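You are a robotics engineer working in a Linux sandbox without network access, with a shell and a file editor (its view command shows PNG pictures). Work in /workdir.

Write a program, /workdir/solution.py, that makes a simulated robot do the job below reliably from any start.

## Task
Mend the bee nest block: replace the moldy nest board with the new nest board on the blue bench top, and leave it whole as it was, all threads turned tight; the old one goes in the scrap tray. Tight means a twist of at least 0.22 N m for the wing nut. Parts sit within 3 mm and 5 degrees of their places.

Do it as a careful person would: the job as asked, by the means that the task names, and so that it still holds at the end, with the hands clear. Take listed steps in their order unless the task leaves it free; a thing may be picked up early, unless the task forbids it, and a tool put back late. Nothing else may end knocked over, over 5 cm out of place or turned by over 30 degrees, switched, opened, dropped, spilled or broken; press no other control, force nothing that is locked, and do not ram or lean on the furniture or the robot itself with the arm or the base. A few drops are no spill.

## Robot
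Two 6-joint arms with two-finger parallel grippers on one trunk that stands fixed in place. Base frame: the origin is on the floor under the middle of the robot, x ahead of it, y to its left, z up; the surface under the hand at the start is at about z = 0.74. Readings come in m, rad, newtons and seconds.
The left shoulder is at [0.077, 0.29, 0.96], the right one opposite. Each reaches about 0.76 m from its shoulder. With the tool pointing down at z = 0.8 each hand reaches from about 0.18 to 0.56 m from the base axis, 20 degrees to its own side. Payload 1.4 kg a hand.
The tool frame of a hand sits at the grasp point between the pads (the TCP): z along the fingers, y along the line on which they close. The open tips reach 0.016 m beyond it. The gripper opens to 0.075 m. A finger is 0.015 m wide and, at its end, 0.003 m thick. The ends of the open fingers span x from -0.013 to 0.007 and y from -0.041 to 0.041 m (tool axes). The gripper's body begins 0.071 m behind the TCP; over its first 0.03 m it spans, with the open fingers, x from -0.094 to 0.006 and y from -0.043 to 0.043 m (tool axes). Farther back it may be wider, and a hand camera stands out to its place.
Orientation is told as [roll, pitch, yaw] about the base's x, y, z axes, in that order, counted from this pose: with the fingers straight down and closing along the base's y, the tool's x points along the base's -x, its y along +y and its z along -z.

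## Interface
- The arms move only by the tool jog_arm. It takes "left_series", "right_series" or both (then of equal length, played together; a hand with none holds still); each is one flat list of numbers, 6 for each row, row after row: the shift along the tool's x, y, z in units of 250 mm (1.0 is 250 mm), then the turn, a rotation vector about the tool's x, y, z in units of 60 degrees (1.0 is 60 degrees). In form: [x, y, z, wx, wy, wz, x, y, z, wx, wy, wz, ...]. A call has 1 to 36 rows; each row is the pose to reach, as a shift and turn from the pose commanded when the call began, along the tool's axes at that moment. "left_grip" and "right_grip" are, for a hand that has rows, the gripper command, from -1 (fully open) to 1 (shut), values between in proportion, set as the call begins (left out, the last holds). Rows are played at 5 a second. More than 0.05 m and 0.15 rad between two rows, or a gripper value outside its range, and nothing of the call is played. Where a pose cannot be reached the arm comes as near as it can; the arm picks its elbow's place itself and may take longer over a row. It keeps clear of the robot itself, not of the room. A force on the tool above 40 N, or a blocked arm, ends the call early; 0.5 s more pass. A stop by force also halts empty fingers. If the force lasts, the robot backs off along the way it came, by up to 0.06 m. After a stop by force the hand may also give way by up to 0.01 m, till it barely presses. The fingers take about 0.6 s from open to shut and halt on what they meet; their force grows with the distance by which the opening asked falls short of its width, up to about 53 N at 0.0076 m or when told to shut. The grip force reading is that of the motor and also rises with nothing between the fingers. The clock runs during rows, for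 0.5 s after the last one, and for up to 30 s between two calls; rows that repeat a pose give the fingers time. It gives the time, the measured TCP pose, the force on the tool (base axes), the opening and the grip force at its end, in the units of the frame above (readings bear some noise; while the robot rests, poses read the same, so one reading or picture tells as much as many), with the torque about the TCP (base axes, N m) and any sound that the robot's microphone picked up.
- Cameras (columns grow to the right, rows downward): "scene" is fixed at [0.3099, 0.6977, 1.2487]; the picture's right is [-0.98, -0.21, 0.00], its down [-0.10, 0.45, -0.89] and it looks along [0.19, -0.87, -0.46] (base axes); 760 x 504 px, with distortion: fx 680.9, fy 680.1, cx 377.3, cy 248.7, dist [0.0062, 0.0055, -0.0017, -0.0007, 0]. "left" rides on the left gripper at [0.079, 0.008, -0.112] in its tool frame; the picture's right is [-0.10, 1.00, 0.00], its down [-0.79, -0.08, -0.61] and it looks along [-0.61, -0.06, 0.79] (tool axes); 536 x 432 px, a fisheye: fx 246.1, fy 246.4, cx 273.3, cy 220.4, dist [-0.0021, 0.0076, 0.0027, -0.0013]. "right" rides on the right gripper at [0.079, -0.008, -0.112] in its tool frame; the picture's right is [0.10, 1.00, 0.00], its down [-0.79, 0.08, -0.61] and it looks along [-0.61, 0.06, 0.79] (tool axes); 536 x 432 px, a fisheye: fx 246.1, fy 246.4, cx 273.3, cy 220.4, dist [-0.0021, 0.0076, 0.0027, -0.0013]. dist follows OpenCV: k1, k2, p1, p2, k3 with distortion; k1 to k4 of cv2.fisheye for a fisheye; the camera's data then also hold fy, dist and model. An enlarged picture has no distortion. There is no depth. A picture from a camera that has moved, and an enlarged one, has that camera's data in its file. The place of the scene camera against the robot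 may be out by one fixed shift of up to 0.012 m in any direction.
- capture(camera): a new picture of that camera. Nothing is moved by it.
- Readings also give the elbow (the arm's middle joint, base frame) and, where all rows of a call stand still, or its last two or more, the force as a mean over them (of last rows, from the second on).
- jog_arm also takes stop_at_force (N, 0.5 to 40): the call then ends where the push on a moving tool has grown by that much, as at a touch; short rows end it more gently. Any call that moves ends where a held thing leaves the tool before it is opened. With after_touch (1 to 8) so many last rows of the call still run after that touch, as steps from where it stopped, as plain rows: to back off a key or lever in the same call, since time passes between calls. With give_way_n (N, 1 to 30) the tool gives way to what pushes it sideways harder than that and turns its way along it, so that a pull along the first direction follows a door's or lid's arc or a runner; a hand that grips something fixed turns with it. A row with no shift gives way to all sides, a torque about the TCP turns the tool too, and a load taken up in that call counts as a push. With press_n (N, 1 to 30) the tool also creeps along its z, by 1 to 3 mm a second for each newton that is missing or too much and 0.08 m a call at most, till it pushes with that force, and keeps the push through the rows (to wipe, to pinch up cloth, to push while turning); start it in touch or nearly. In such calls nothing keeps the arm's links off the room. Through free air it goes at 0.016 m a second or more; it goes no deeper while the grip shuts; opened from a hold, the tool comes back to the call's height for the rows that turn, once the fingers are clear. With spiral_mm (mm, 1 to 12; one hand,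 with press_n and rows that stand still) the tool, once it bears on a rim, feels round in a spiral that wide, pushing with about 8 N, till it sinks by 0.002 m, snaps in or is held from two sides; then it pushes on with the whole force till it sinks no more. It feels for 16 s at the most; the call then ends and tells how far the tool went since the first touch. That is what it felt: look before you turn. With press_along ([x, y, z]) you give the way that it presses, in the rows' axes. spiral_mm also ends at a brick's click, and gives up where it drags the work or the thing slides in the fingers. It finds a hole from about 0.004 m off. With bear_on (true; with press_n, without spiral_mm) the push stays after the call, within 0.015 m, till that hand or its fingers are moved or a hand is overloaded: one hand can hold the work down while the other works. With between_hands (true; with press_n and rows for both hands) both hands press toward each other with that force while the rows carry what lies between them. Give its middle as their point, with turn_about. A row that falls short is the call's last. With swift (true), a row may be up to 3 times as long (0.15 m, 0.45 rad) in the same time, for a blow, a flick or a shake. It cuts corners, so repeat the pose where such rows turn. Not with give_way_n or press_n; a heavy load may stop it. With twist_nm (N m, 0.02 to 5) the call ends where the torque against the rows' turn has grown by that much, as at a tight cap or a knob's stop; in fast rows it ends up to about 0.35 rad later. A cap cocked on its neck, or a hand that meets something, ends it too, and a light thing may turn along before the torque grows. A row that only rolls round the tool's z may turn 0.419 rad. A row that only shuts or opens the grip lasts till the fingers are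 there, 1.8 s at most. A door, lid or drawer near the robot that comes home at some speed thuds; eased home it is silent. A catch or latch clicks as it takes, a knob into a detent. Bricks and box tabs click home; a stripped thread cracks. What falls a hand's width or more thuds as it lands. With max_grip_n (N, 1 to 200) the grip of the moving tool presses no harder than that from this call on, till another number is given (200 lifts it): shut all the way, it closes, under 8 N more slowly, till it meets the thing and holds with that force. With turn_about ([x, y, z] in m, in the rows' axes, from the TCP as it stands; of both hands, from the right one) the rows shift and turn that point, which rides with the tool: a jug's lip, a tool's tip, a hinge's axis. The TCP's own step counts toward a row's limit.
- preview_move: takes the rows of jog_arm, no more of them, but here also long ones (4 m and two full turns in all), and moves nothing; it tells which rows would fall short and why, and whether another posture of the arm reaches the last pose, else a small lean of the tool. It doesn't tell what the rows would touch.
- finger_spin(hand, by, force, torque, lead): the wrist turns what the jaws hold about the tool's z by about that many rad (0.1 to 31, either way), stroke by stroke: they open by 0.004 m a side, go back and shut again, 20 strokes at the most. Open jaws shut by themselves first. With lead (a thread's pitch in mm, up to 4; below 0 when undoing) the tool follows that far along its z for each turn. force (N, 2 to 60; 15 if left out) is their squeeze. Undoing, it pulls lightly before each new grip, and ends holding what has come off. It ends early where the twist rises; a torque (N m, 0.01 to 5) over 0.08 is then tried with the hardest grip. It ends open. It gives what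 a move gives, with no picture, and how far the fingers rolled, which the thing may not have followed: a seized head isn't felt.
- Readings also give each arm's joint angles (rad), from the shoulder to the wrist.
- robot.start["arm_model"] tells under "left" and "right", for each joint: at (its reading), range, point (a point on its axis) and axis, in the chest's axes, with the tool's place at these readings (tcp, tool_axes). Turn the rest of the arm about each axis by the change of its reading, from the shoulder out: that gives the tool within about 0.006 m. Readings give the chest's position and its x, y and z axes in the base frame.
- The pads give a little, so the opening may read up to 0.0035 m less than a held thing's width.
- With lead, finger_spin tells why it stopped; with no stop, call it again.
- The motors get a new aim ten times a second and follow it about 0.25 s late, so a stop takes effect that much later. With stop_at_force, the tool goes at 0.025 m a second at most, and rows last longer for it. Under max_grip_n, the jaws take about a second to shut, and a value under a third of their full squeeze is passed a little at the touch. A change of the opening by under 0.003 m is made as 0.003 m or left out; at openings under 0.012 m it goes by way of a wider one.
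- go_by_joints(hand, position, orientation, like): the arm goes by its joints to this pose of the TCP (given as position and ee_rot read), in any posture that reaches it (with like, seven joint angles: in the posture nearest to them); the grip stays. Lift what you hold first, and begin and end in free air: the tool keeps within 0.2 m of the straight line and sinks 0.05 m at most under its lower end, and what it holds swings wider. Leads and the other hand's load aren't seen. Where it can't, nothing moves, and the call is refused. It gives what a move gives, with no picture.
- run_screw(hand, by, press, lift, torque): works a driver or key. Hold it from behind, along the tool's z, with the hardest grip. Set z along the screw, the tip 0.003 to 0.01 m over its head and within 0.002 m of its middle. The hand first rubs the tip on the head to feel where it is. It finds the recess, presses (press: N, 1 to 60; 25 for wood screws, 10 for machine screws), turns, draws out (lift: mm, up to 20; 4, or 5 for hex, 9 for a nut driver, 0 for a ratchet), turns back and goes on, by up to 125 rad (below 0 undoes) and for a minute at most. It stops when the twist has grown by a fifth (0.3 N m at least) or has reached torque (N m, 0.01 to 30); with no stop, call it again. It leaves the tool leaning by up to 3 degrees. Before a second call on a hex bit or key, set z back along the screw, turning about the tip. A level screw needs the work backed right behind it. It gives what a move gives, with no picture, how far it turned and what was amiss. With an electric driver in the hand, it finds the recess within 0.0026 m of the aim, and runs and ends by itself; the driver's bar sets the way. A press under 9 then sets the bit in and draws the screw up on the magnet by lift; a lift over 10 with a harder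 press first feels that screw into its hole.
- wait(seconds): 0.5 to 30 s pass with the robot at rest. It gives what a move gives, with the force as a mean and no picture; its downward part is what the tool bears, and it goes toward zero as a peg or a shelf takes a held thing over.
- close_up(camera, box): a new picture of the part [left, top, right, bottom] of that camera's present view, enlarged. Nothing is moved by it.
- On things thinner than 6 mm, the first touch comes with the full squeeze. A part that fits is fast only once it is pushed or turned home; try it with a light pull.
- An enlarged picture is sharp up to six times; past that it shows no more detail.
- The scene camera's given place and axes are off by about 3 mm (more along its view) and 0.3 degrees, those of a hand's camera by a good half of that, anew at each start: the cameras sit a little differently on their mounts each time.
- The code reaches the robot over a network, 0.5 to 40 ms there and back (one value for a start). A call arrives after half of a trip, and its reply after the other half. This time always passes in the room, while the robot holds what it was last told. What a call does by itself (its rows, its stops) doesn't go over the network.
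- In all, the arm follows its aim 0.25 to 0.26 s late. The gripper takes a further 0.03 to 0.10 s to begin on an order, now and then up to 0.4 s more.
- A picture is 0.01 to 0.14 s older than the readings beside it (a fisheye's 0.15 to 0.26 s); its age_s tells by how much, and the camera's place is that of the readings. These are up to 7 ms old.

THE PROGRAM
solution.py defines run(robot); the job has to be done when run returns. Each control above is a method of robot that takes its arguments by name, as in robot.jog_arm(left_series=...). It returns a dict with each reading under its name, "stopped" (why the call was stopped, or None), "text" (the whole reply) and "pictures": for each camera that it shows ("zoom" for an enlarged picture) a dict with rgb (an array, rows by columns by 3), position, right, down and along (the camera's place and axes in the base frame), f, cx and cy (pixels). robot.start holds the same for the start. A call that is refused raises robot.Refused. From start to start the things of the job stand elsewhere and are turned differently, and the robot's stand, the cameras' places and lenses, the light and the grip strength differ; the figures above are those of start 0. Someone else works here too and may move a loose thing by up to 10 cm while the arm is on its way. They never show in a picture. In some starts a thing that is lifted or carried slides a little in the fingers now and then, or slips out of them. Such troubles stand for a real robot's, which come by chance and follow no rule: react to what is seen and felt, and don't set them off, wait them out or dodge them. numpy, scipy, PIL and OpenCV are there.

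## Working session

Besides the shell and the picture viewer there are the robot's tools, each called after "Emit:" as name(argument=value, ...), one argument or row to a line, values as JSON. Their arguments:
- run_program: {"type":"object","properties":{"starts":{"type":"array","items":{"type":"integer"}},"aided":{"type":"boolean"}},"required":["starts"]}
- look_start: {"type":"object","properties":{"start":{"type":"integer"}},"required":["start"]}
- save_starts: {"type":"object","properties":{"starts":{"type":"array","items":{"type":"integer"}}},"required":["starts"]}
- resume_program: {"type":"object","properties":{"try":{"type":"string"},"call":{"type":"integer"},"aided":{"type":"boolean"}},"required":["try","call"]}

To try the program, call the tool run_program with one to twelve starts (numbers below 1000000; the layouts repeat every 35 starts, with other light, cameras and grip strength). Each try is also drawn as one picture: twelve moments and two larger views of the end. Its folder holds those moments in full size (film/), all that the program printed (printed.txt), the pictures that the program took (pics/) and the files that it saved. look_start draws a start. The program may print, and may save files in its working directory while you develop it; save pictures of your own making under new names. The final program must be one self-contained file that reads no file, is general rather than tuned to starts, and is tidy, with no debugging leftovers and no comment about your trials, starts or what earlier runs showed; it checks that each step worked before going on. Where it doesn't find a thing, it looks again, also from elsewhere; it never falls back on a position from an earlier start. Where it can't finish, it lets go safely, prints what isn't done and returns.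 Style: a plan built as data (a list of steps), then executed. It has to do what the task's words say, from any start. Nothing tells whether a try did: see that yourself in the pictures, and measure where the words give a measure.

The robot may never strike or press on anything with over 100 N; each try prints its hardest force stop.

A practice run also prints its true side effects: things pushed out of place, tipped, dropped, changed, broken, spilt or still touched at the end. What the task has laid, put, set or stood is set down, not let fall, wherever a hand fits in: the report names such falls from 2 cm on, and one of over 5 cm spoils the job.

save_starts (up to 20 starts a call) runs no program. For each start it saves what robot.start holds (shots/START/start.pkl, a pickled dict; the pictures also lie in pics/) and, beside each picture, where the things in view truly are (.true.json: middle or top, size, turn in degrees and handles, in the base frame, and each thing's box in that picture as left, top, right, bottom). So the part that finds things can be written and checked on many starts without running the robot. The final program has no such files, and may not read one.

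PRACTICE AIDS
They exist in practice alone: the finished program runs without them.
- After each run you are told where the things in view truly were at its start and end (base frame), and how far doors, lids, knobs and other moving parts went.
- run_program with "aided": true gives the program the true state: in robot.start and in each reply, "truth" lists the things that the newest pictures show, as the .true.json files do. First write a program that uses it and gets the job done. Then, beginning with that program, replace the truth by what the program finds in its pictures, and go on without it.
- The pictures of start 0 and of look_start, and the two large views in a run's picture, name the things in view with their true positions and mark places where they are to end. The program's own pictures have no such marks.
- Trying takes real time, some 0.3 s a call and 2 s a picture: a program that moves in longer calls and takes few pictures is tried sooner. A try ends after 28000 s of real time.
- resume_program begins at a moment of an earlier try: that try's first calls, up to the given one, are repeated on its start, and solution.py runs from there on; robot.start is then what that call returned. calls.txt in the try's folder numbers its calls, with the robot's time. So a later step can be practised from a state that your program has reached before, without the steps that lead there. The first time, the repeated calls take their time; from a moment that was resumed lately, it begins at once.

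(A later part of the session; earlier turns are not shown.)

```bash
cd /workdir/dev/src; cat a_geom.py b_vision.py c_chain.py
```

```text
"""Mend the bee nest block: swap its moldy board for the new one and bolt it up again."""
import itertools

import cv2
import numpy as np
from scipy import linalg, ndimage
from scipy.spatial import ConvexHull
from scipy.spatial.transform import Rotation

MM = 0.001
DEG = np.pi / 180

BENCH_Z = 0.74
ROBOT_STAND = np.array([0.33, 2.0, 0.86])
FOOT = np.array([190, 100, 22]) * MM
BOARD = np.array([150, 58, 15]) * MM
ROOF = np.array([160, 58, 16]) * MM
TRAY = np.array([215, 125, 22]) * MM
NUT = np.array([34, 13, 19]) * MM
SIZES = {"foot": FOOT, "board": BOARD, "roof": ROOF, "tray": TRAY, "nut": NUT, "toppled": NUT[[2, 0, 1]]}
TRAY_FLOOR = 4 * MM
BOARD_COUNT = 5
RIBS = np.array([[-29, -25.5], [-17.75, -14.25], [-6.5, 6.5], [14.25, 17.75], [25.5, 29]]) * MM
GROOVE_FLOOR = 7 * MM
ROD_X = 58 * MM
ROD_TOP = 129 * MM
HOLE_RADIUS = 3.3 * MM
SEAT = FOOT[2] + BOARD_COUNT * BOARD[2] + ROOF[2]
HUB_RADIUS = 6.5 * MM
HUB_HEIGHT = 9 * MM
WING = np.array([[5, 1], [10.9, 3], [16.95, 11], [16.95, 17.1], [13.8, 19.1], [8.85, 17.2], [5.25, 9]]) * MM
WING_THICKNESS = 3.1 * MM
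PITCH = 1 * MM
THREAD_LENGTH = 6 * MM
FULL_OPENING = 75 * MM
BLOCK_WEIGHT = 5.0


class Trouble(Exception):
    """A step did not work."""


# ---------------------------------------------------------------- poses (4 x 4 matrices)

inv = np.linalg.inv


def pose(position=(0, 0, 0), turn=(0, 0, 0)):
    """The pose with this position and this rotation vector or rotation matrix."""
    T = np.eye(4)
    T[:3, :3] = turn if np.ndim(turn) == 2 else Rotation.from_rotvec(turn).as_matrix()
    T[:3, 3] = position
    return T


def nudge(six):
    return pose(six[:3], six[3:])


def as_six(T):
    """Position and rotation vector of a pose, or of each of several."""
    return np.concatenate([T[..., :3, 3], Rotation.from_matrix(T[..., :3, :3]).as_rotvec()], -1)


def twist(T, goal):
    """The shift and the turn, in base axes, that lead from a pose to another."""
    turn = Rotation.from_matrix(goal[..., :3, :3] @ T[..., :3, :3].swapaxes(-1, -2)).as_rotvec()
    return np.concatenate([goal[..., :3, 3] - T[..., :3, 3], turn], -1)


def level(x, y, z, yaw):
    return pose((x, y, z), (0, 0, yaw))


def raised(T, dz):
    return pose((0, 0, dz)) @ T


def turned(T, yaw):
    return T @ level(0, 0, 0, yaw)


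def both_ways(T):
    return np.stack([T, turned(T, np.pi)], -3).reshape(-1, 4, 4)


def distance(A, B):
    return np.linalg.norm(A[..., :3, 3] - B[..., :3, 3], axis=-1)


def yaw_of(T):
    return np.arctan2(T[1, 0], T[0, 0])


def tilt_of(T):
    return np.arccos(np.clip(T[2, 2], -1, 1))


def wrap(angle, period=2 * np.pi):
    return (angle + period / 2) % period - period / 2


def carry(T, points):
    return np.asarray(points) @ T[..., :3, :3].swapaxes(-1, -2) + T[..., None, :3, 3]


def unit(v):
    return v / np.linalg.norm(v, axis=-1, keepdims=True)


def corners(low, high):
    return np.array(list(itertools.product(*zip(low, high))))


def box(size):
    """The corners of a box that stands on the origin."""
    return corners(size * [-0.5, -0.5, 0], size * [0.5, 0.5, 1])


def lattice(*axes):
    return np.stack(np.meshgrid(*axes, indexing="ij"), -1)


def gap_to_box(points, T, size):
    """How far points are outside a box that stands on a pose."""
    out = np.abs(carry(inv(T), points) - size * [0, 0, 0.5]) - size / 2
    return np.linalg.norm(out.clip(0), axis=-1) + out.max(-1).clip(None, 0)


# ---------------------------------------------------------------- shapes

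class Shape:
    """Points on a thing's edges, and the convex solids that it is made of.

    A row of `marks` holds a point, the edge's direction there and, where it is
    known, the direction toward the brighter side. A solid is a list of planes.
    """

    def __init__(self, marks=(), solids=()):
        self.marks = np.reshape(marks, (-1, 3, 3))
        self.solids = list(solids)

    def __add__(self, other):
        return Shape(np.concatenate([self.marks, other.marks]), self.solids + other.solids)

    def at(self, T):
        marks = self.marks @ T[:3, :3].T
        marks[:, 0] += T[:3, 3]
        return Shape(marks, [planes @ inv(T) for planes in self.solids])

    def blank(self, margin=0.0):
        """The same solids, grown by the margin, as something that only hides."""
        return Shape(solids=[planes - [0, 0, 0, margin] for planes in self.solids])

    def hides(self, points, eye):
        hidden = np.zeros(len(points), bool)
        for planes in self.solids:
            outside = points @ planes[:, :3].T + planes[:, 3] + 0.15 * MM
            rate = (eye - points) @ planes[:, :3].T + 1e-12
            enter = np.where(rate < 0, -outside / rate, 0).max(1)
            leave = np.where(rate > 0, -outside / rate, 1).min(1)
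            hidden |= np.maximum(enter, 0) < np.minimum(leave, 1)
        return hidden

    def seen_from(self, eye):
        return self.marks[~self.hides(self.marks[:, 0], eye)]


def solid(points):
    return Shape(solids=[np.unique(ConvexHull(points).equations.round(9), axis=0)])


def line(a, b, step, bright=(0, 0, 0)):
    a, b = np.array(a, float), np.array(b, float)
    n = max(1, round(np.linalg.norm(b - a) / step))
    return Shape([[a + (b - a) * (k + 0.5) / n, unit(b - a), bright] for k in range(n)])


def circle(centre, radius, count, bright=0):
    rays = [np.array([np.cos(a), np.sin(a), 0]) for a in np.arange(count) * 2 * np.pi / count]
    return Shape([[centre + radius * r, (-r[1], r[0], 0), bright * r] for r in rays])


def total(shapes):
    return sum(shapes, Shape())


def cuboid(size, step=4 * MM):
    points = box(size)
    edges = [line(a, b, step) for a, b in itertools.combinations(points, 2) if (a != b).sum() == 1]
    return total(edges) + solid(points)


def holes(height):
    return total(circle((x, 0, height), HOLE_RADIUS, 12, 1) for x in (-ROD_X, ROD_X))


def board_shape():
    x, y, z = BOARD * [0.5, 0.5, 1]
    shape = holes(z) + solid(corners((-x, -y, 0), (x, y, GROOVE_FLOOR + MM)))
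    for a, b in RIBS:
        shape += solid(corners((-x, a, 0), (x, b, z)))
        for side, inward in ((a, 1), (b, -1)):
            outer = abs(side) > y - MM
            shape += line((-x, side, z), (x, side, z), (4 if outer else 9) * MM, (0, 0 if outer else inward, 0))
        shape += total(line((end, a, z), (end, b, z), 1.8 * MM) for end in (-x, x))
    for s in (-1, 1):
        shape += line((-x, s * y, 0), (x, s * y, 0), 6 * MM) + line((s * x, -y, 0), (s * x, y, 0), 4 * MM)
    return shape


def nut_shape():
    rim = circle((0, 0, HUB_HEIGHT), HUB_RADIUS, 32)
    shape = rim + circle((0, 0, HUB_HEIGHT), HOLE_RADIUS, 20) + circle((0, 0, 0), HUB_RADIUS, 10)
    shape += solid(np.vstack([rim.marks[::2, 0], rim.marks[::2, 0] * [1, 1, 0]]))
    for end in (-1, 1):
        faces = [[(end * x, side * WING_THICKNESS / 2, z) for x, z in WING] for side in (-1, 1)]
        shape += solid(faces[0] + faces[1])
        shape += total(line(a, b, 1.3 * MM) for face in faces for a, b in zip(face[1:], face[2:]))
        shape += total(line(a, b, 1.3 * MM) for a, b in list(zip(*faces))[2:])
    return shape


def tray_shape():
    x, y, z = TRAY * [0.5, 0.5, 1]
    r = 12 * MM
    sides = [line((r - x, s * y, z), (x - r, s * y, z), 5 * MM) + line((s * x, r - y, z), (s * x, y - r, z), 5 * MM)
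             for s in (-1, 1)]
    return total(sides)


RODS = total(solid(corners((x - 3 * MM, -3 * MM, 0), (x + 3 * MM, 3 * MM, ROD_TOP))) for x in (-ROD_X, ROD_X))
# A toppled nut rests on its hub (90 degrees) or on its wings (117 degrees); this is the pose between the two.
ON_SIDE = turned(pose(turn=(0, -103 * DEG, 0)) @ pose((HUB_RADIUS, 0, -HUB_HEIGHT)), 90 * DEG)
SHAPES = {"foot": cuboid(FOOT) + RODS, "board": board_shape(), "roof": cuboid(ROOF) + holes(ROOF[2]),
          "tray": tray_shape(), "nut": nut_shape(), "toppled": nut_shape().at(ON_SIDE)}
BULK = {**SHAPES, "board": solid(box(BOARD))}


def fingertip_outline(side):
    """The outline that the hand's camera sees of a fully open finger."""
    def spot(x, out, z):
        return np.array([x * MM, side * (FULL_OPENING / 2 + out * MM), z * MM])

    knee, heel = spot(7.8, 6.1, -13), spot(-5.9, 0, 14.8)
    return (line(spot(7.8, 1.25, 14.8), knee, 2 * MM, (0, side, 0))
            + line(knee, spot(7.8, 17.2, -40), 2 * MM, (0, side, 0))
            + line(spot(5, 0, 14.8), heel, 1.5 * MM, (0, 0, 1))
            + line(heel, spot(-28.1, 0, -15), 2 * MM, (-1, 0, 0)))


def finger(side, opening):
    """The corners of a finger in the tool frame."""
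    points = [(7, 0, 16), (-4, 0, 16), (7, 3, 16), (-4, 3, 16), (9, 0, -71), (-80, 0, -71),
              (9, 26, -60), (-80, 26, -60), (9, 26, -71), (-80, 0, -60)]
    return (np.array(points) * MM + [0, opening / 2, 0]) * [1, side, 1]


def hand_shape(opening):
    body = corners(np.array([-94, -50, -200]) * MM, np.array([8, 50, -58]) * MM)
    return solid(finger(-1, opening)) + solid(finger(1, opening)) + solid(body)


def hand_points(opening):
    """Points all over the underside of the hand: fingers, body, wrist and camera."""
    tip, root = lattice([7, 1, -5], [0, 3], [16]), lattice([9, -35, -80], [0, 26], [-60])
    one = np.linspace(tip, root, 5).reshape(-1, 3) + [0, opening / 2 / MM, 0]
    body = lattice(np.linspace(-94, 8, 5), np.linspace(-50, 50, 5), [-62]).reshape(-1, 3)
    wrist = lattice([-100, -45, 10], [-50, 0, 50], [-130, -220]).reshape(-1, 3)
    camera = 30 * unit(lattice([-1, 0, 1], [-1, 0, 1], [0.1, 1.2]).reshape(-1, 3)) + [85, 0, -118]
    return np.vstack([one, one * [1, -1, 1], body, wrist, camera]) * MM

# ---------------------------------------------------------------- pictures

FEWEST_MARKS = 40


class Picture:
    def __init__(self, data):
        self.rgb = cv2.GaussianBlur(np.asarray(data["rgb"], np.float32), (0, 0), 0.7)
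        self.focal = np.array([data["f"], data.get("fy", data["f"])])
        self.centre = np.array([data["cx"], data["cy"]]) - 0.5
        self.fisheye = data["dist"] if data.get("model") == "fisheye" else None
        axes = np.array([data["right"], data["down"], data["along"]]).T
        self.told_pose = pose(data["position"], Rotation.from_matrix(axes).as_matrix())

    def project(self, points):
        """The pixels of points that are given in the camera's frame."""
        if self.fisheye is None:
            flat = points[..., :2] / np.maximum(points[..., 2:], MM)
        else:
            radius = np.linalg.norm(points[..., :2], axis=-1, keepdims=True) + 1e-12
            angle = np.arctan2(radius, points[..., 2:])
            bent = angle * np.polyval([*self.fisheye[::-1], 1], np.minimum(angle, 1.3) ** 2)
            flat = points[..., :2] * bent / radius
        return flat * self.focal + self.centre

    def covers(self, pixels, margin=4):
        size = np.array(self.rgb.shape[1::-1])
        inside = ((pixels > margin) & (pixels < size - 1 - margin)).all(-1)
        if self.fisheye is not None:
            inside &= np.linalg.norm((pixels - self.centre) / self.focal, axis=-1) < 1.04
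        return inside

    def colours(self, pixels):
        return cv2.remap(self.rgb, pixels.astype(np.float32), None, cv2.INTER_LINEAR,
                         borderMode=cv2.BORDER_REPLICATE)


class Edges:
    """What a picture shows across the visible edges of a shape, with the shape at a given pose."""

    STEP = 0.5

    def __init__(self, picture, shape, T):
        marks = shape.seen_from(inv(T)[:3, 3])
        marks = marks[picture.covers(picture.project(carry(T, marks[:, 0])))]
        if len(marks) < FEWEST_MARKS:
            raise Trouble("the thing is out of view")
        points = marks[:, 0]
        self.picture = picture
        self.pixels = picture.project(carry(T, points))
        slope = np.stack([picture.project(carry(T, points + 1e-5 * axis)) - self.pixels for axis in np.eye(3)], 2) / 1e-5
        self.along = unit(np.einsum("nij,nj->ni", slope, marks[:, 1]) + 1e-9)
        self.across = self.along[:, ::-1] * [1, -1]
        pull = np.einsum("ni,nij->nj", self.across, slope)
        self.sign = np.sign((pull * marks[:, 2]).sum(1))
        self.jacobian = np.hstack([pull, np.cross(points, pull)])

    def steps(self, reach):
        """The step in colour at offsets up to `reach` px across each edge, and its contrast from 0 to 1."""
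        offsets = np.arange(-reach - 1, reach + 1.1, self.STEP)
        spots = self.pixels[:, None] + offsets[:, None] * self.across[:, None]
        profile = np.mean([self.picture.colours(spots + s * self.along[:, None]) for s in (-1, 0, 1)], 0)
        change = profile[:, 2:] - profile[:, :-2]
        step = np.linalg.norm(change, axis=2)
        step[change.sum(2) * self.sign[:, None] < 0] = 0
        relative = (step / (profile[:, 1:-1].mean(2) + 40)) ** 2
        return offsets[1:-1], step, relative / (relative + 0.07 ** 2)

    def nearest(self, window):
        """The offset and the contrast of the likeliest edge near each mark."""
        offsets, step, contrast = self.steps(np.ceil(2 * window))
        peak = (step[:, 1:-1] >= step[:, :-2]) & (step[:, 1:-1] > step[:, 2:])
        merit = peak * np.sqrt(step[:, 1:-1]) * contrast[:, 1:-1] * np.exp(-0.5 * (offsets[1:-1] / window) ** 2)
        n, k = np.arange(len(merit)), merit.argmax(1) + 1
        a, b, c = step[n, k - 1], step[n, k], step[n, k + 1]
        shift = np.clip(0.5 * (a - c) / np.minimum(a - 2 * b + c, -1e-6), -1, 1)
        return offsets[k] + shift * self.STEP, contrast[n, k] * peak[n, k - 1]


def search_pose(picture, shape, T, spread):
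    """Anneal a swarm of poses around T; the best ones, no two alike."""
    edges = Edges(picture, shape, T)
    reach = np.linalg.norm(edges.jacobian * spread, axis=1).mean()
    offsets, step, contrast = edges.steps(np.ceil(3.5 * reach + 3))
    contrast = (contrast * (step >= ndimage.maximum_filter1d(step, 3, axis=1))).astype(np.float32)
    first = np.arange(len(contrast)) * len(offsets)
    random = np.random.default_rng(0)
    swarm, scale = np.zeros((1, 6)), 1.0
    while True:
        width = max(0.22 * reach * scale, 0.9)
        kernel = np.exp(-0.5 * (np.arange(-round(6 * width), round(6 * width) + 1) * Edges.STEP / width) ** 2)
        field = ndimage.grey_dilation(contrast, structure=kernel[None] - 1).clip(0)
        born = swarm[random.integers(len(swarm), size=5000)] + random.normal(size=(5000, 6)) * spread * scale
        swarm = np.vstack([swarm, born])
        shifts = (swarm @ edges.jacobian.T).astype(np.float32)
        cells = np.rint((shifts - offsets[0]) / Edges.STEP).clip(0, len(offsets) - 1).astype(int)
        score = field.ravel()[cells + first].mean(1) - 0.002 * ((swarm / spread) ** 2).sum(1)
        best = np.argsort(-score)[:120]
        swarm, shifts = swarm[best], shifts[best]
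        if reach * scale < 2:
            break
        scale *= 0.5
    chosen = []
    for k in range(len(swarm)):
        if len(chosen) < 3 and all(np.std(shifts[k] - shifts[j]) > 2.5 for j in chosen):
            chosen.append(k)
    return [T @ nudge(swarm[k]) for k in chosen]


class Fit:
    """A shape's pose in the camera's frame, drawn onto the edges of a picture.

    Its quality is the share of edges found, lengthwise or crosswise, whichever is less.
    """

    def __init__(self, picture, shape, T, guess, spread):
        prior = np.diag(1 / (2 * spread) ** 2)
        for window in (4, 3, 2, 1.5, 1.2):
            edges = Edges(picture, shape, T)
            offset, contrast = edges.nearest(window)
            back, move = as_six(inv(T) @ guess), np.zeros(6)
            for _ in range(4):
                miss = offset - edges.jacobian @ move
                weighted = edges.jacobian.T * (contrast / (1 + (miss / (0.4 * window)) ** 2))
                information = weighted @ edges.jacobian + prior
                move = np.linalg.solve(information, weighted @ offset + prior @ back)
            T = T @ nudge(move)
        self.pose, self.edges = T, edges
        self.covariance = inv(information)
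        self.hits = contrast * np.exp(-0.5 * miss ** 2)
        shares = unit(edges.jacobian[:, :2] + 1e-9) ** 2
        self.quality = (self.hits @ shares / (shares.sum(0) + 1)).min()


def fit_shape(picture, shape, guess, spread):
    """The best fit near a guessed pose, whose error is `spread` (x, y, z, and the turn about each)."""
    try:
        fits = [Fit(picture, shape, T, guess, spread) for T in search_pose(picture, shape, guess, spread)]
    except Trouble:
        return None
    return max(fits, key=lambda fit: fit.quality)


# ---------------------------------------------------------------- kinematics

TOOL_DOWN = np.diag([-1.0, 1.0, -1.0])


class Chain:
    """The six joints of an arm. All methods take one posture or pose, or several."""

    def __init__(self, start, side):
        model = start["arm_model"][side]
        moving = [k for k, (low, high) in enumerate(model["range"]) if high > low]
        chest = pose(start["chest position"])
        self.at = np.array(model["at"])[moving]
        self.range = np.array(model["range"])[moving].T
        self.points = carry(chest, np.array(model["point"])[moving])
        self.axes = unit(np.array(model["axis"])[moving])
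        self.tool = chest @ pose(model["tcp"], Rotation.from_matrix(np.transpose(model["tool_axes"])).as_matrix())
        self.screws = np.zeros((6, 4, 4))
        self.screws[:, :3, :3] = np.cross(np.eye(3), self.axes[:, None])
        self.screws[:, :3, 3] = np.cross(self.points, self.axes)

    def _walk(self, q):
        T, axes, points = np.broadcast_to(np.eye(4), q.shape[:-1] + (4, 4)), [], []
        for k, screw in enumerate(self.screws):
            axes.append(T[..., :3, :3] @ self.axes[k])
            points.append(T[..., :3, :3] @ self.points[k] + T[..., :3, 3])
            angle = (q[..., k] - self.at[k])[..., None, None]
            T = T @ (np.eye(4) + np.sin(angle) * screw + (1 - np.cos(angle)) * (screw @ screw))
        T, axes, points = T @ self.tool, np.stack(axes, -2), np.stack(points, -2)
        return T, np.concatenate([np.cross(axes, T[..., None, :3, 3] - points), axes], -1).swapaxes(-1, -2)

    def forward(self, q):
        return self._walk(np.asarray(q))[0]

    def jacobian(self, q):
        return self._walk(np.asarray(q))[1]

    def bearing(self, T):
        """The direction from the shoulder's upright axis to a pose."""
        return np.arctan2(T[..., 1, 3] - self.points[0, 1], T[..., 0, 3] - self.points[0, 0])

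    def inverse(self, goal):
        """The elbow-up posture at a pose; NaN where the arm is too short."""
        count, goal = np.shape(goal)[:-2], np.reshape(goal, (-1, 4, 4))
        swing = wrap(self.bearing(goal) - self.bearing(self.tool))
        heading = np.arctan2(-goal[..., 0, 1], goal[..., 1, 1]) - np.arctan2(-self.tool[0, 1], self.tool[1, 1])
        q = np.tile(self.at, (len(goal), 1))
        q[..., 0] += swing * np.sign(self.axes[0, 2])
        q[..., 5] += (heading - swing) * np.sign(self.axes[5, 2])
        for _ in range(16):
            T, J = self._walk(q)
            miss = twist(T, goal)
            if np.abs(miss).max() < 1e-6:
                break
            Jt = J.swapaxes(-1, -2)
            step = np.linalg.solve(Jt @ J + 1e-5 * np.eye(6), Jt @ miss[..., None])[..., 0]
            q += step / np.maximum(1, np.abs(step).max(-1, keepdims=True) / 0.4)
        q[..., 5] = wrap(q[..., 5])
        q[np.abs(miss).max(-1) > 1e-4] = np.nan
        return q.reshape(count + (6,))

    def approach(self, q, goal, tolerance, freedom, load=np.eye(4)):
        """The posture near q that best trades the distance of the tool's load from a pose against each joint's turn."""
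        T, J = self._walk(np.asarray(q))
        J[:3] += np.cross(J[3:].T, (T @ load - T)[:3, 3]).T
        for_goal, miss = J / tolerance[:, None], twist(T @ load, goal) / tolerance
        return q + np.linalg.solve(for_goal.T @ for_goal + np.diag(freedom ** -2.0), for_goal.T @ miss)

    def slack(self, q, offsets):
        """How far, in rad, a posture is from the ends of the joints and from a straight elbow."""
        ends = np.minimum(q - offsets - self.range[0], self.range[1] - q + offsets).min(-1)
        return np.nan_to_num(np.minimum(ends, 0.5 * (q[..., 2] - 0.3)), nan=-1)
```

```bash
cd /workdir/dev/src; cat d_arm.py e_bench.py
```

```text
# ---------------------------------------------------------------- what is known, and how well

class Belief:
    """A Kalman filter over the errors of both arms and the places of the things."""

    def __init__(self):
        self.mean = np.zeros(0)
        self.covariance = np.zeros((0, 0))

    def add(self, mean, sigma):
        self.mean = np.append(self.mean, mean)
        self.covariance = linalg.block_diag(self.covariance, np.diag(np.square(sigma)))
        return np.arange(len(self.mean) - len(mean), len(self.mean))

    def copy(self, source, target):
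        """Make some entries a copy of others, so that later news about the arms corrects both."""
        order = np.arange(len(self.mean))
        order[target] = source
        self.mean, self.covariance = self.mean[order], self.covariance[np.ix_(order, order)]

    def loosen(self, index, sigma):
        self.covariance[index, index] += np.square(sigma)

    def fade(self, index, keep, sigma):
        """Keep only a share of what is known about these entries."""
        self.mean[index] *= keep
        self.covariance[index] *= keep[:, None]
        self.covariance[:, index] *= keep
        self.loosen(index, sigma * np.sqrt(1 - keep ** 2))

    def linearise(self, index, function, x):
        """A function of some entries at x: its value, its slope and its covariance."""
        value = function(x)
        slope = np.transpose([function(x + 1e-6 * axis) - value for axis in np.eye(len(x))]) / 1e-6
        return value, slope, slope @ self.covariance[np.ix_(index, index)] @ slope.T

    def update(self, index, residual, noise):
        """Draw residual(entries) toward zero, unless that would be too great a surprise."""
        mean = self.mean
        for _ in range(3):
            miss, slope, spread = self.linearise(index, residual, mean[index])
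            news = slope @ (mean - self.mean)[index] - miss
            gain = self.covariance[:, index] @ slope.T @ inv(spread + noise)
            mean = self.mean + gain @ news
        self.surprise = news @ inv(spread + noise) @ news
        if self.surprise > 45:
            return False
        self.mean = mean
        self.covariance = self.covariance - gain @ (spread + noise) @ gain.T
        return True


# ---------------------------------------------------------------- moving an arm

FRICTION = np.array([5, 13.5, 7.5, 6, 7, 6]) * 1e-3
SAG = np.array([0, 0, -3, 0, 0, 0]) * 1e-3
PLAY = np.array([2.7, 1.5, 1.3, 1.2, 1.7, 1.1]) * 1e-3
BEND, WOBBLE = 2.5e-3, 1.3e-3
STIFFNESS = np.array([80, 80, 80, 10, 10, 10])
FAST, STEADY, SLOW, CREEP = 36 * MM, 22 * MM, 8 * MM, 3 * MM
BLOCKED = 8 * MM
TOUCH, UP = np.zeros(3), np.array([0, 0, 1.0])


def six(shift, turn):
    return np.repeat([shift, turn], 3)


def eased(rows):
    """Shares of a path, one for each row, that start and end gently."""
    count = int(np.ceil(rows)) + 2
    k = np.arange(1, count + 1)
    pace = np.minimum(np.minimum(k, k[::-1]), 3)
    return np.cumsum(pace) / pace.sum()


def strides(poses):
    """The lengths of the steps between poses; a turn counts as it shows a sixth of a metre away."""
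    steps = twist(poses[:-1], poses[1:]).reshape(-1, 2, 3)
    return (np.linalg.norm(steps, axis=2) / [1, 6]).max(1)


class Arm:
    """An arm, moved by true poses: its joints' offsets, play and friction are learnt and allowed for."""

    def __init__(self, robot, side, belief):
        self.robot, self.side, self.belief = robot, side, belief
        self.sign = 1 if side == "left" else -1
        self.chain = Chain(robot.start, side)
        self.offsets = belief.add(np.zeros(6), np.full(6, 0.03))
        self.bend = belief.add(np.zeros(6), np.full(6, BEND))
        self.wobble = belief.add(np.zeros(6), np.full(6, WOBBLE))
        self.play = belief.add(PLAY, 0.3 * PLAY)
        self.mount = belief.add(np.zeros(6), six(2 * MM, 0.003))
        self.errors = np.concatenate([self.offsets, self.bend, self.wobble, self.play, self.mount])
        self.friction, self.sag, self.lag = FRICTION.copy(), SAG.copy(), np.zeros(6)
        self.motors, self.command = self.chain.at, None
        self.fingers_found = self.calibrated = False
        self.read(robot.start)
        self.whole_view = Picture(robot.start["pictures"][side])
        self.told_mount = inv(self.chain.forward(self.motors)) @ self.whole_view.told_pose

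    def read(self, reply):
        """Take in a reply; the joint angles and the pose each make up for the other's rounding."""
        turn = Rotation.from_euler("xyz", reply[self.side + "_ee_rot"]).as_matrix() @ TOOL_DOWN
        told = pose(reply[self.side + "_position"], turn)
        angles = np.delete(reply[self.side + "_joint angles"], 2)
        self.pass_through(self.chain.approach(angles, told, six(0.18 * MM, 7e-4), np.full(6, 6e-4)))
        self.opening = reply[self.side + "_width"]
        self.twist = reply[self.side + "_wrist_torque"][2]

    def pass_through(self, motors):
        """Each link trails its motor within the gear's play, and grows less well known as it turns."""
        gone = motors - self.motors
        self.lag = np.clip(self.lag + gone / PLAY, -1, 1)
        self.belief.fade(self.bend, np.exp(-np.abs(gone) / 0.8), BEND)
        self.belief.fade(self.wobble, np.exp(-np.abs(gone) / 0.02), WOBBLE)
        self.motors = motors

    def joints(self, errors=None):
        errors = self.belief.mean[self.errors] if errors is None else errors
        offsets, bend, wobble, play, _ = errors.reshape(5, 6)
        return self.motors + offsets + bend + wobble - play * self.lag

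    def pose(self):
        return self.chain.forward(self.joints())

    def camera(self, errors=None):
        errors = self.belief.mean[self.errors] if errors is None else errors
        return self.chain.forward(self.joints(errors)) @ self.told_mount @ nudge(errors[-6:])

    def slack(self, poses):
        return self.chain.slack(self.chain.inverse(poses), self.belief.mean[self.offsets])

    def sees(self, points):
        return self.whole_view.covers(self.whole_view.project(carry(inv(self.camera()), points)))

    def view(self, picture, motors):
        """A whole picture that was taken at these motor angles, placed by all that is known of the arm by now."""
        tool = self.chain.forward(motors + self.belief.mean[self.offsets])
        return View(picture, tool @ self.told_mount @ nudge(self.belief.mean[self.mount]),
                    hand_shape(FULL_OPENING).blank(2 * MM).at(tool))

    def photo(self, points=None, margin=12):
        """The camera's whole view, or a close-up of these points."""
        if points is None:
            return Picture(self.robot.capture(camera=self.side)["pictures"][self.side])
        size = np.array(self.whole_view.rgb.shape[1::-1])
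        pixels = self.whole_view.project(carry(inv(self.camera()), points)).clip(0, size)
        low, high = pixels.min(0) - margin, pixels.max(0) + margin
        span = np.clip((high - low).max(), 110, 330)
        corner = np.clip((low + high - span) / 2, 0, size - span)
        reply = self.robot.close_up(camera=self.side, box=[int(v) for v in (*corner, *(corner + span))])
        return Picture(reply["pictures"]["zoom"])

    def find_fingers(self):
        """Learn from the open fingers' outline how the camera sits on the hand."""
        picture = self.photo(carry(self.pose(), corners((-0.03, -0.06, -0.04), (0.008, 0.06, 0.016))), 4)
        outline = fingertip_outline(1) + fingertip_outline(-1)
        fit = fit_shape(picture, outline, inv(self.told_mount), six(2 * MM, 0.003))
        return fit is not None and fit.quality > 0.5 and self.belief.update(
            self.mount, lambda x: as_six(inv(self.told_mount @ nudge(x) @ fit.pose)),
            fit.covariance + np.diag(six(0.3 * MM, 0.003) ** 2))

    def anchor(self):
        """Make the pose that is read the commanded one."""
        motors = np.clip(self.motors, *(self.chain.range + [[0.003], [-0.003]]))
        T = self.chain.forward(motors)
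        turn = Rotation.from_matrix(T[:3, :3] @ TOOL_DOWN).as_euler("xyz")
        self.read(self.robot.go_by_joints(hand=self.side, position=T[:3, 3].tolist(), orientation=turn.tolist(),
                                          like=np.insert(motors, 2, 0).tolist()))
        self.command = motors

    def send(self, commands, via=(), **options):
        """Play joint commands as rows of jog_arm; False if they ended at the twist that was asked for."""
        for first in range(0, len(commands), 36):
            if self.command is None:
                self.anchor()
            batch = np.clip(commands[first:first + 36], *(self.chain.range + [[0.003], [-0.003]]))
            rows = as_six(inv(self.chain.forward(self.command)) @ self.chain.forward(batch))
            for before, row in zip(rows[:, 3:], rows[1:, 3:]):
                if before @ row < -4:
                    row -= 2 * np.pi * unit(row)
            steps = np.linalg.norm(np.diff(rows, axis=0, prepend=0).reshape(-1, 2, 3), axis=2)
            swift = {"swift": True} if (steps > [0.049, 0.147]).any() else {}
            series = (rows / six(0.25, 60 * DEG)).ravel().tolist()
            self.reply = self.robot.jog_arm(**{self.side + "_series": series}, **swift, **options)
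            self.command = batch[-1]
            if self.reply["stopped"] or "out of reach" in self.reply["text"]:
                self.read(self.reply)
                self.command = None
                if "torque" in (self.reply["stopped"] or "") and "twist_nm" in options:
                    return False
                raise Trouble(f"the {self.side} arm stopped short: {self.reply['stopped'] or 'out of reach'}")
        for motors in via:
            self.pass_through(motors)
        self.read(self.reply)
        return True

    def ways(self, path):
        """The direction in which each joint runs at each posture of a path; 0 for one that stays."""
        ways, farthest, since = np.zeros_like(path), self.joints(), np.zeros(6, int)
        for k, posture in enumerate(path):
            for j, gone in enumerate(posture - farthest):
                onward, clear = gone * ways[k, j] > 0, abs(gone) > 1e-3
                if clear and not onward:
                    ways[since[j]:, j] = np.sign(gone)
                if clear or onward:
                    farthest[j], since[j] = posture[j], k + 1
        return ways

    def follow(self, path, rest=2, push=None, **options):
        """Run through true postures.

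        In contact, `push` is the force (base axes) to press with beyond what the path itself causes.
        """
        if np.isnan(path).any():
            raise Trouble(f"the {self.side} arm cannot reach there")
        path = np.vstack([path] + [path[-1]] * rest)
        ways, before = self.ways(path), self.motors
        motors = before + path - self.joints() + (ways - self.lag) * np.abs(ways) * self.belief.mean[self.play]
        commands = motors + self.sag + ways * self.friction
        if push is not None:
            commands += np.einsum("nij,i->nj", self.chain.jacobian(path)[:, :3], push) / STIFFNESS
        if not self.send(commands, motors[:-2 - rest], **options):
            return False
        if push is None:
            short = np.clip(motors[-1] - self.motors, -0.008, 0.008) * (np.abs(self.motors - before) > 0.003)
            self.sag += 0.13 * short
            self.friction = np.clip(self.friction + 0.13 * short * ways[-1], 0.4 * FRICTION, 1.6 * FRICTION)
        return True

    def line(self, goal, pace=SLOW, **options):
        """Move the tool straight to a pose."""
        start = self.pose()
        way = as_six(inv(start) @ goal)
        shares = eased(strides(np.array([start, goal]))[0] / pace)
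        return self.follow(self.chain.inverse([start @ nudge(way * share) for share in shares]), **options)

    def run_along(self, trail, pace, **options):
        """Move along a close sequence of postures."""
        gone = np.append(0, np.cumsum(strides(self.chain.forward(trail)) + 1e-9))
        marks = eased(gone[-1] / pace) * gone[-1]
        return self.follow(np.transpose([np.interp(marks, gone, angles) for angles in trail.T]), **options)

    def settle(self, goal, tolerance, **options):
        """Move on toward a pose, asking a little less each time; False if something keeps the tool from it."""
        for k in range(6):
            if distance(self.pose(), goal) < tolerance * (1 + 0.25 * k):
                break
            self.line(goal, **options)
            if distance(self.pose(), goal) > BLOCKED:
                return False
        return distance(self.pose(), goal) < 3 * tolerance

    def relax(self):
        """Stay here, with no push left in the joints."""
        self.send(np.array([self.motors + self.sag] * 2))

    def grip(self, opening):
        self.send(np.array([self.motors + self.sag] * 4), **{self.side + "_grip": 1 - 2 * opening / FULL_OPENING})

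    def dipped(self, depth):
        """The posture with the tool lowered by the shoulder alone, which is the truest way down."""
        q = self.joints()
        q[1] -= depth / self.chain.jacobian(q)[2, 1]
        return q

    def dip(self, depth):
        self.follow(np.linspace(self.joints(), self.dipped(depth), 4)[1:], push=TOUCH)


# ---------------------------------------------------------------- the bench from above

CELL = 4 * MM
GRID = lattice(np.arange(0.08, 0.84, CELL), np.arange(-0.64, 0.64, CELL), [BENCH_Z])[:, :, 0]
HUES = {"roof": 18 * DEG, "board": 56 * DEG, "foot": 56 * DEG, "tray": 78 * DEG}


def on_grid(field, points):
    """The values of a map at these points."""
    cells = np.rint((points[..., :2] - GRID[0, 0, :2]) / CELL).astype(int).clip(0, np.array(field.shape) - 1)
    return field[cells[..., 0], cells[..., 1]]


def tones(colours):
    """Redness, yellowness and brightness, as logarithms."""
    r, g, b = np.moveaxis(np.log(colours + 4), -1, 0)
    return np.stack([r - g, g - b, g], -1)


def likeness(tone, hue, small):
    """From 0 to 1, how well the tones of a map match a hue or, with none, stand out.

    A large thing has to stand out from the bench, a small one from whatever is round it.
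    """
    if hue is None:
        around = ndimage.median_filter(np.nan_to_num(tone), (11, 11, 1)) * [small, small, 1]
        return np.clip(np.linalg.norm((tone - around) / [0.1, 0.1, 0.15], axis=2) - 1, 0, 1)
    strength = np.linalg.norm(tone[..., :2], axis=2)
    off = np.abs(np.arctan2(tone[..., 1], tone[..., 0]) - hue)
    return np.clip((13 * DEG - off) / (5 * DEG), 0, 1) * np.clip((strength - 0.22) / 0.1, 0, 1)


class View:
    """A whole picture of a hand's camera, laid out over the bench, which is the bluest wide thing in it."""

    def __init__(self, picture, camera, hand):
        self.picture, self.camera, self.hand = picture, camera, hand
        self.bench = np.zeros(3)
        middle = np.linalg.norm(GRID[..., :2] - carry(camera, [(0, 0, 0.4)])[0, :2], axis=2) < 0.3
        sample = self.plane(0)[middle]
        sample = sample[np.isfinite(sample[:, 0])]
        warmth = sample[:, :2].sum(1)
        self.bench = np.median(sample[warmth <= np.percentile(warmth, 20)], 0)
        for _ in range(3):
            self.bench = np.median(sample[np.linalg.norm(sample[:, :2] - self.bench[:2], axis=1) < 0.07], 0)

    def plane(self, height, cover=Shape()):
        """The tones at this height over each cell, against those of the bench; NaN where unseen."""
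        points = GRID + [0, 0, height]
        pixels = self.picture.project(carry(inv(self.camera), points))
        seen = self.picture.covers(pixels)
        seen[seen] = ~(self.hand + cover).hides(points[seen], self.camera[:3, 3])
        return np.where(seen[..., None], tones(self.picture.colours(pixels)) - self.bench, np.nan)

    def candidates(self, size, hue, height, cover, near=None):
        """Where a rectangle of this size and hue shows at this height, the best and nearest to a pose first."""
        small = size.max() < 50 * MM
        like = likeness(self.plane(height, cover), hue, small)
        span = np.arange(-36, 37) * CELL
        patch = lattice(span, span, [0.0])[:, :, 0]
        yaws, scores = np.arange(0, 180, 5) * DEG, []
        for yaw in yaws:
            gap = gap_to_box(patch, level(0, 0, -0.5, yaw), np.append(size[:2], 1))
            inside, around = gap < 0, (gap > 3 * MM) & (gap < 20 * MM)
            scores.append(cv2.filter2D(np.nan_to_num(like, nan=0.35), -1, inside / inside.sum())
                          - cv2.filter2D(np.nan_to_num(like * (4 if small else 1), nan=0.1), -1, around / around.sum()))
        score, yaw = np.max(scores, 0), yaws[np.argmax(scores, 0)]
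        highest = ndimage.maximum_filter(score, int(size[0] / CELL / 2) + 5)
        peaks = np.argwhere((score == highest) & (score > (0.15 if small else 0.33)))
        if near is not None:
            score -= np.linalg.norm(GRID - near[:3, 3], axis=2)
        return [level(*GRID[cell], yaw[cell]) for cell in sorted(map(tuple, peaks), key=lambda cell: -score[cell])]

    def tops(self):
        """The cells that show nothing but the blue top, and those that show that or the grey one beside it."""
        tone = self.plane(0)
        blue = (np.linalg.norm(tone[..., :2], axis=2) < 0.11) & (tone[..., 2] > -0.9) & (tone[..., 2] < 0.35)
        grey = (np.linalg.norm(tone[..., :2] - 0.12, axis=2) < 0.06) & (tone[..., 2] > -0.5) & (tone[..., 2] < 0.3)
        return ndimage.median_filter(blue, 3), ndimage.median_filter(blue | grey, 3)


class Map:
    """Where the bench is bare, and how high whatever else stands on it can be."""

    STOREY = 20 * MM

    def __init__(self, views, things):
        self.bare, seen = np.zeros((2, *GRID.shape[:2]), bool)
        filled = np.ones(GRID.shape[:2] + (16,), bool)
        for thing in things:
            self.bare |= gap_to_box(GRID, level(*thing.pose()[:2, 3], 0, yaw_of(thing.pose())),
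                                    np.append(thing.size[:2], 1)) < 10 * MM
        known = total(solid(thing.corners()) for thing in things).blank(8 * MM)
        for view in views:
            eye, (blue, plain) = view.camera[:3, 3], view.tops()
            self.bare |= blue
            seen |= plain
            explained = plain | known.hides(GRID.reshape(-1, 3), eye).reshape(plain.shape)
            for k in range(12):
                behind = eye + (GRID - eye) / (1 - k * self.STOREY / (eye[2] - BENCH_Z))
                filled[..., k] &= ~on_grid(explained, behind)
        regions, _ = ndimage.label(ndimage.binary_opening(self.bare, iterations=2))
        self.bare = regions == np.bincount(regions.ravel())[1:].argmax() + 1
        filled &= np.cumsum(self.bare | ndimage.binary_opening(seen, iterations=6), axis=0)[..., None] > 0
        filled = ndimage.binary_opening(np.logical_and.accumulate(filled, axis=2), np.ones((3, 3, 1)))
        self.room = ndimage.distance_transform_edt(self.bare) * CELL
        spacing = (CELL, CELL, self.STOREY)
        self.gaps = (ndimage.distance_transform_edt(~filled, spacing) - ndimage.distance_transform_edt(filled, spacing))

    def gap(self, points):
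        """How far points are from whatever else stands on the bench."""
        storey = (points[..., 2] - BENCH_Z) / self.STOREY - 0.5
        cells = [*np.moveaxis((points[..., :2] - GRID[0, 0, :2]) / CELL, -1, 0), storey]
        return ndimage.map_coordinates(self.gaps, cells, order=1, mode="nearest") + (storey - 15).clip(0) * self.STOREY
```

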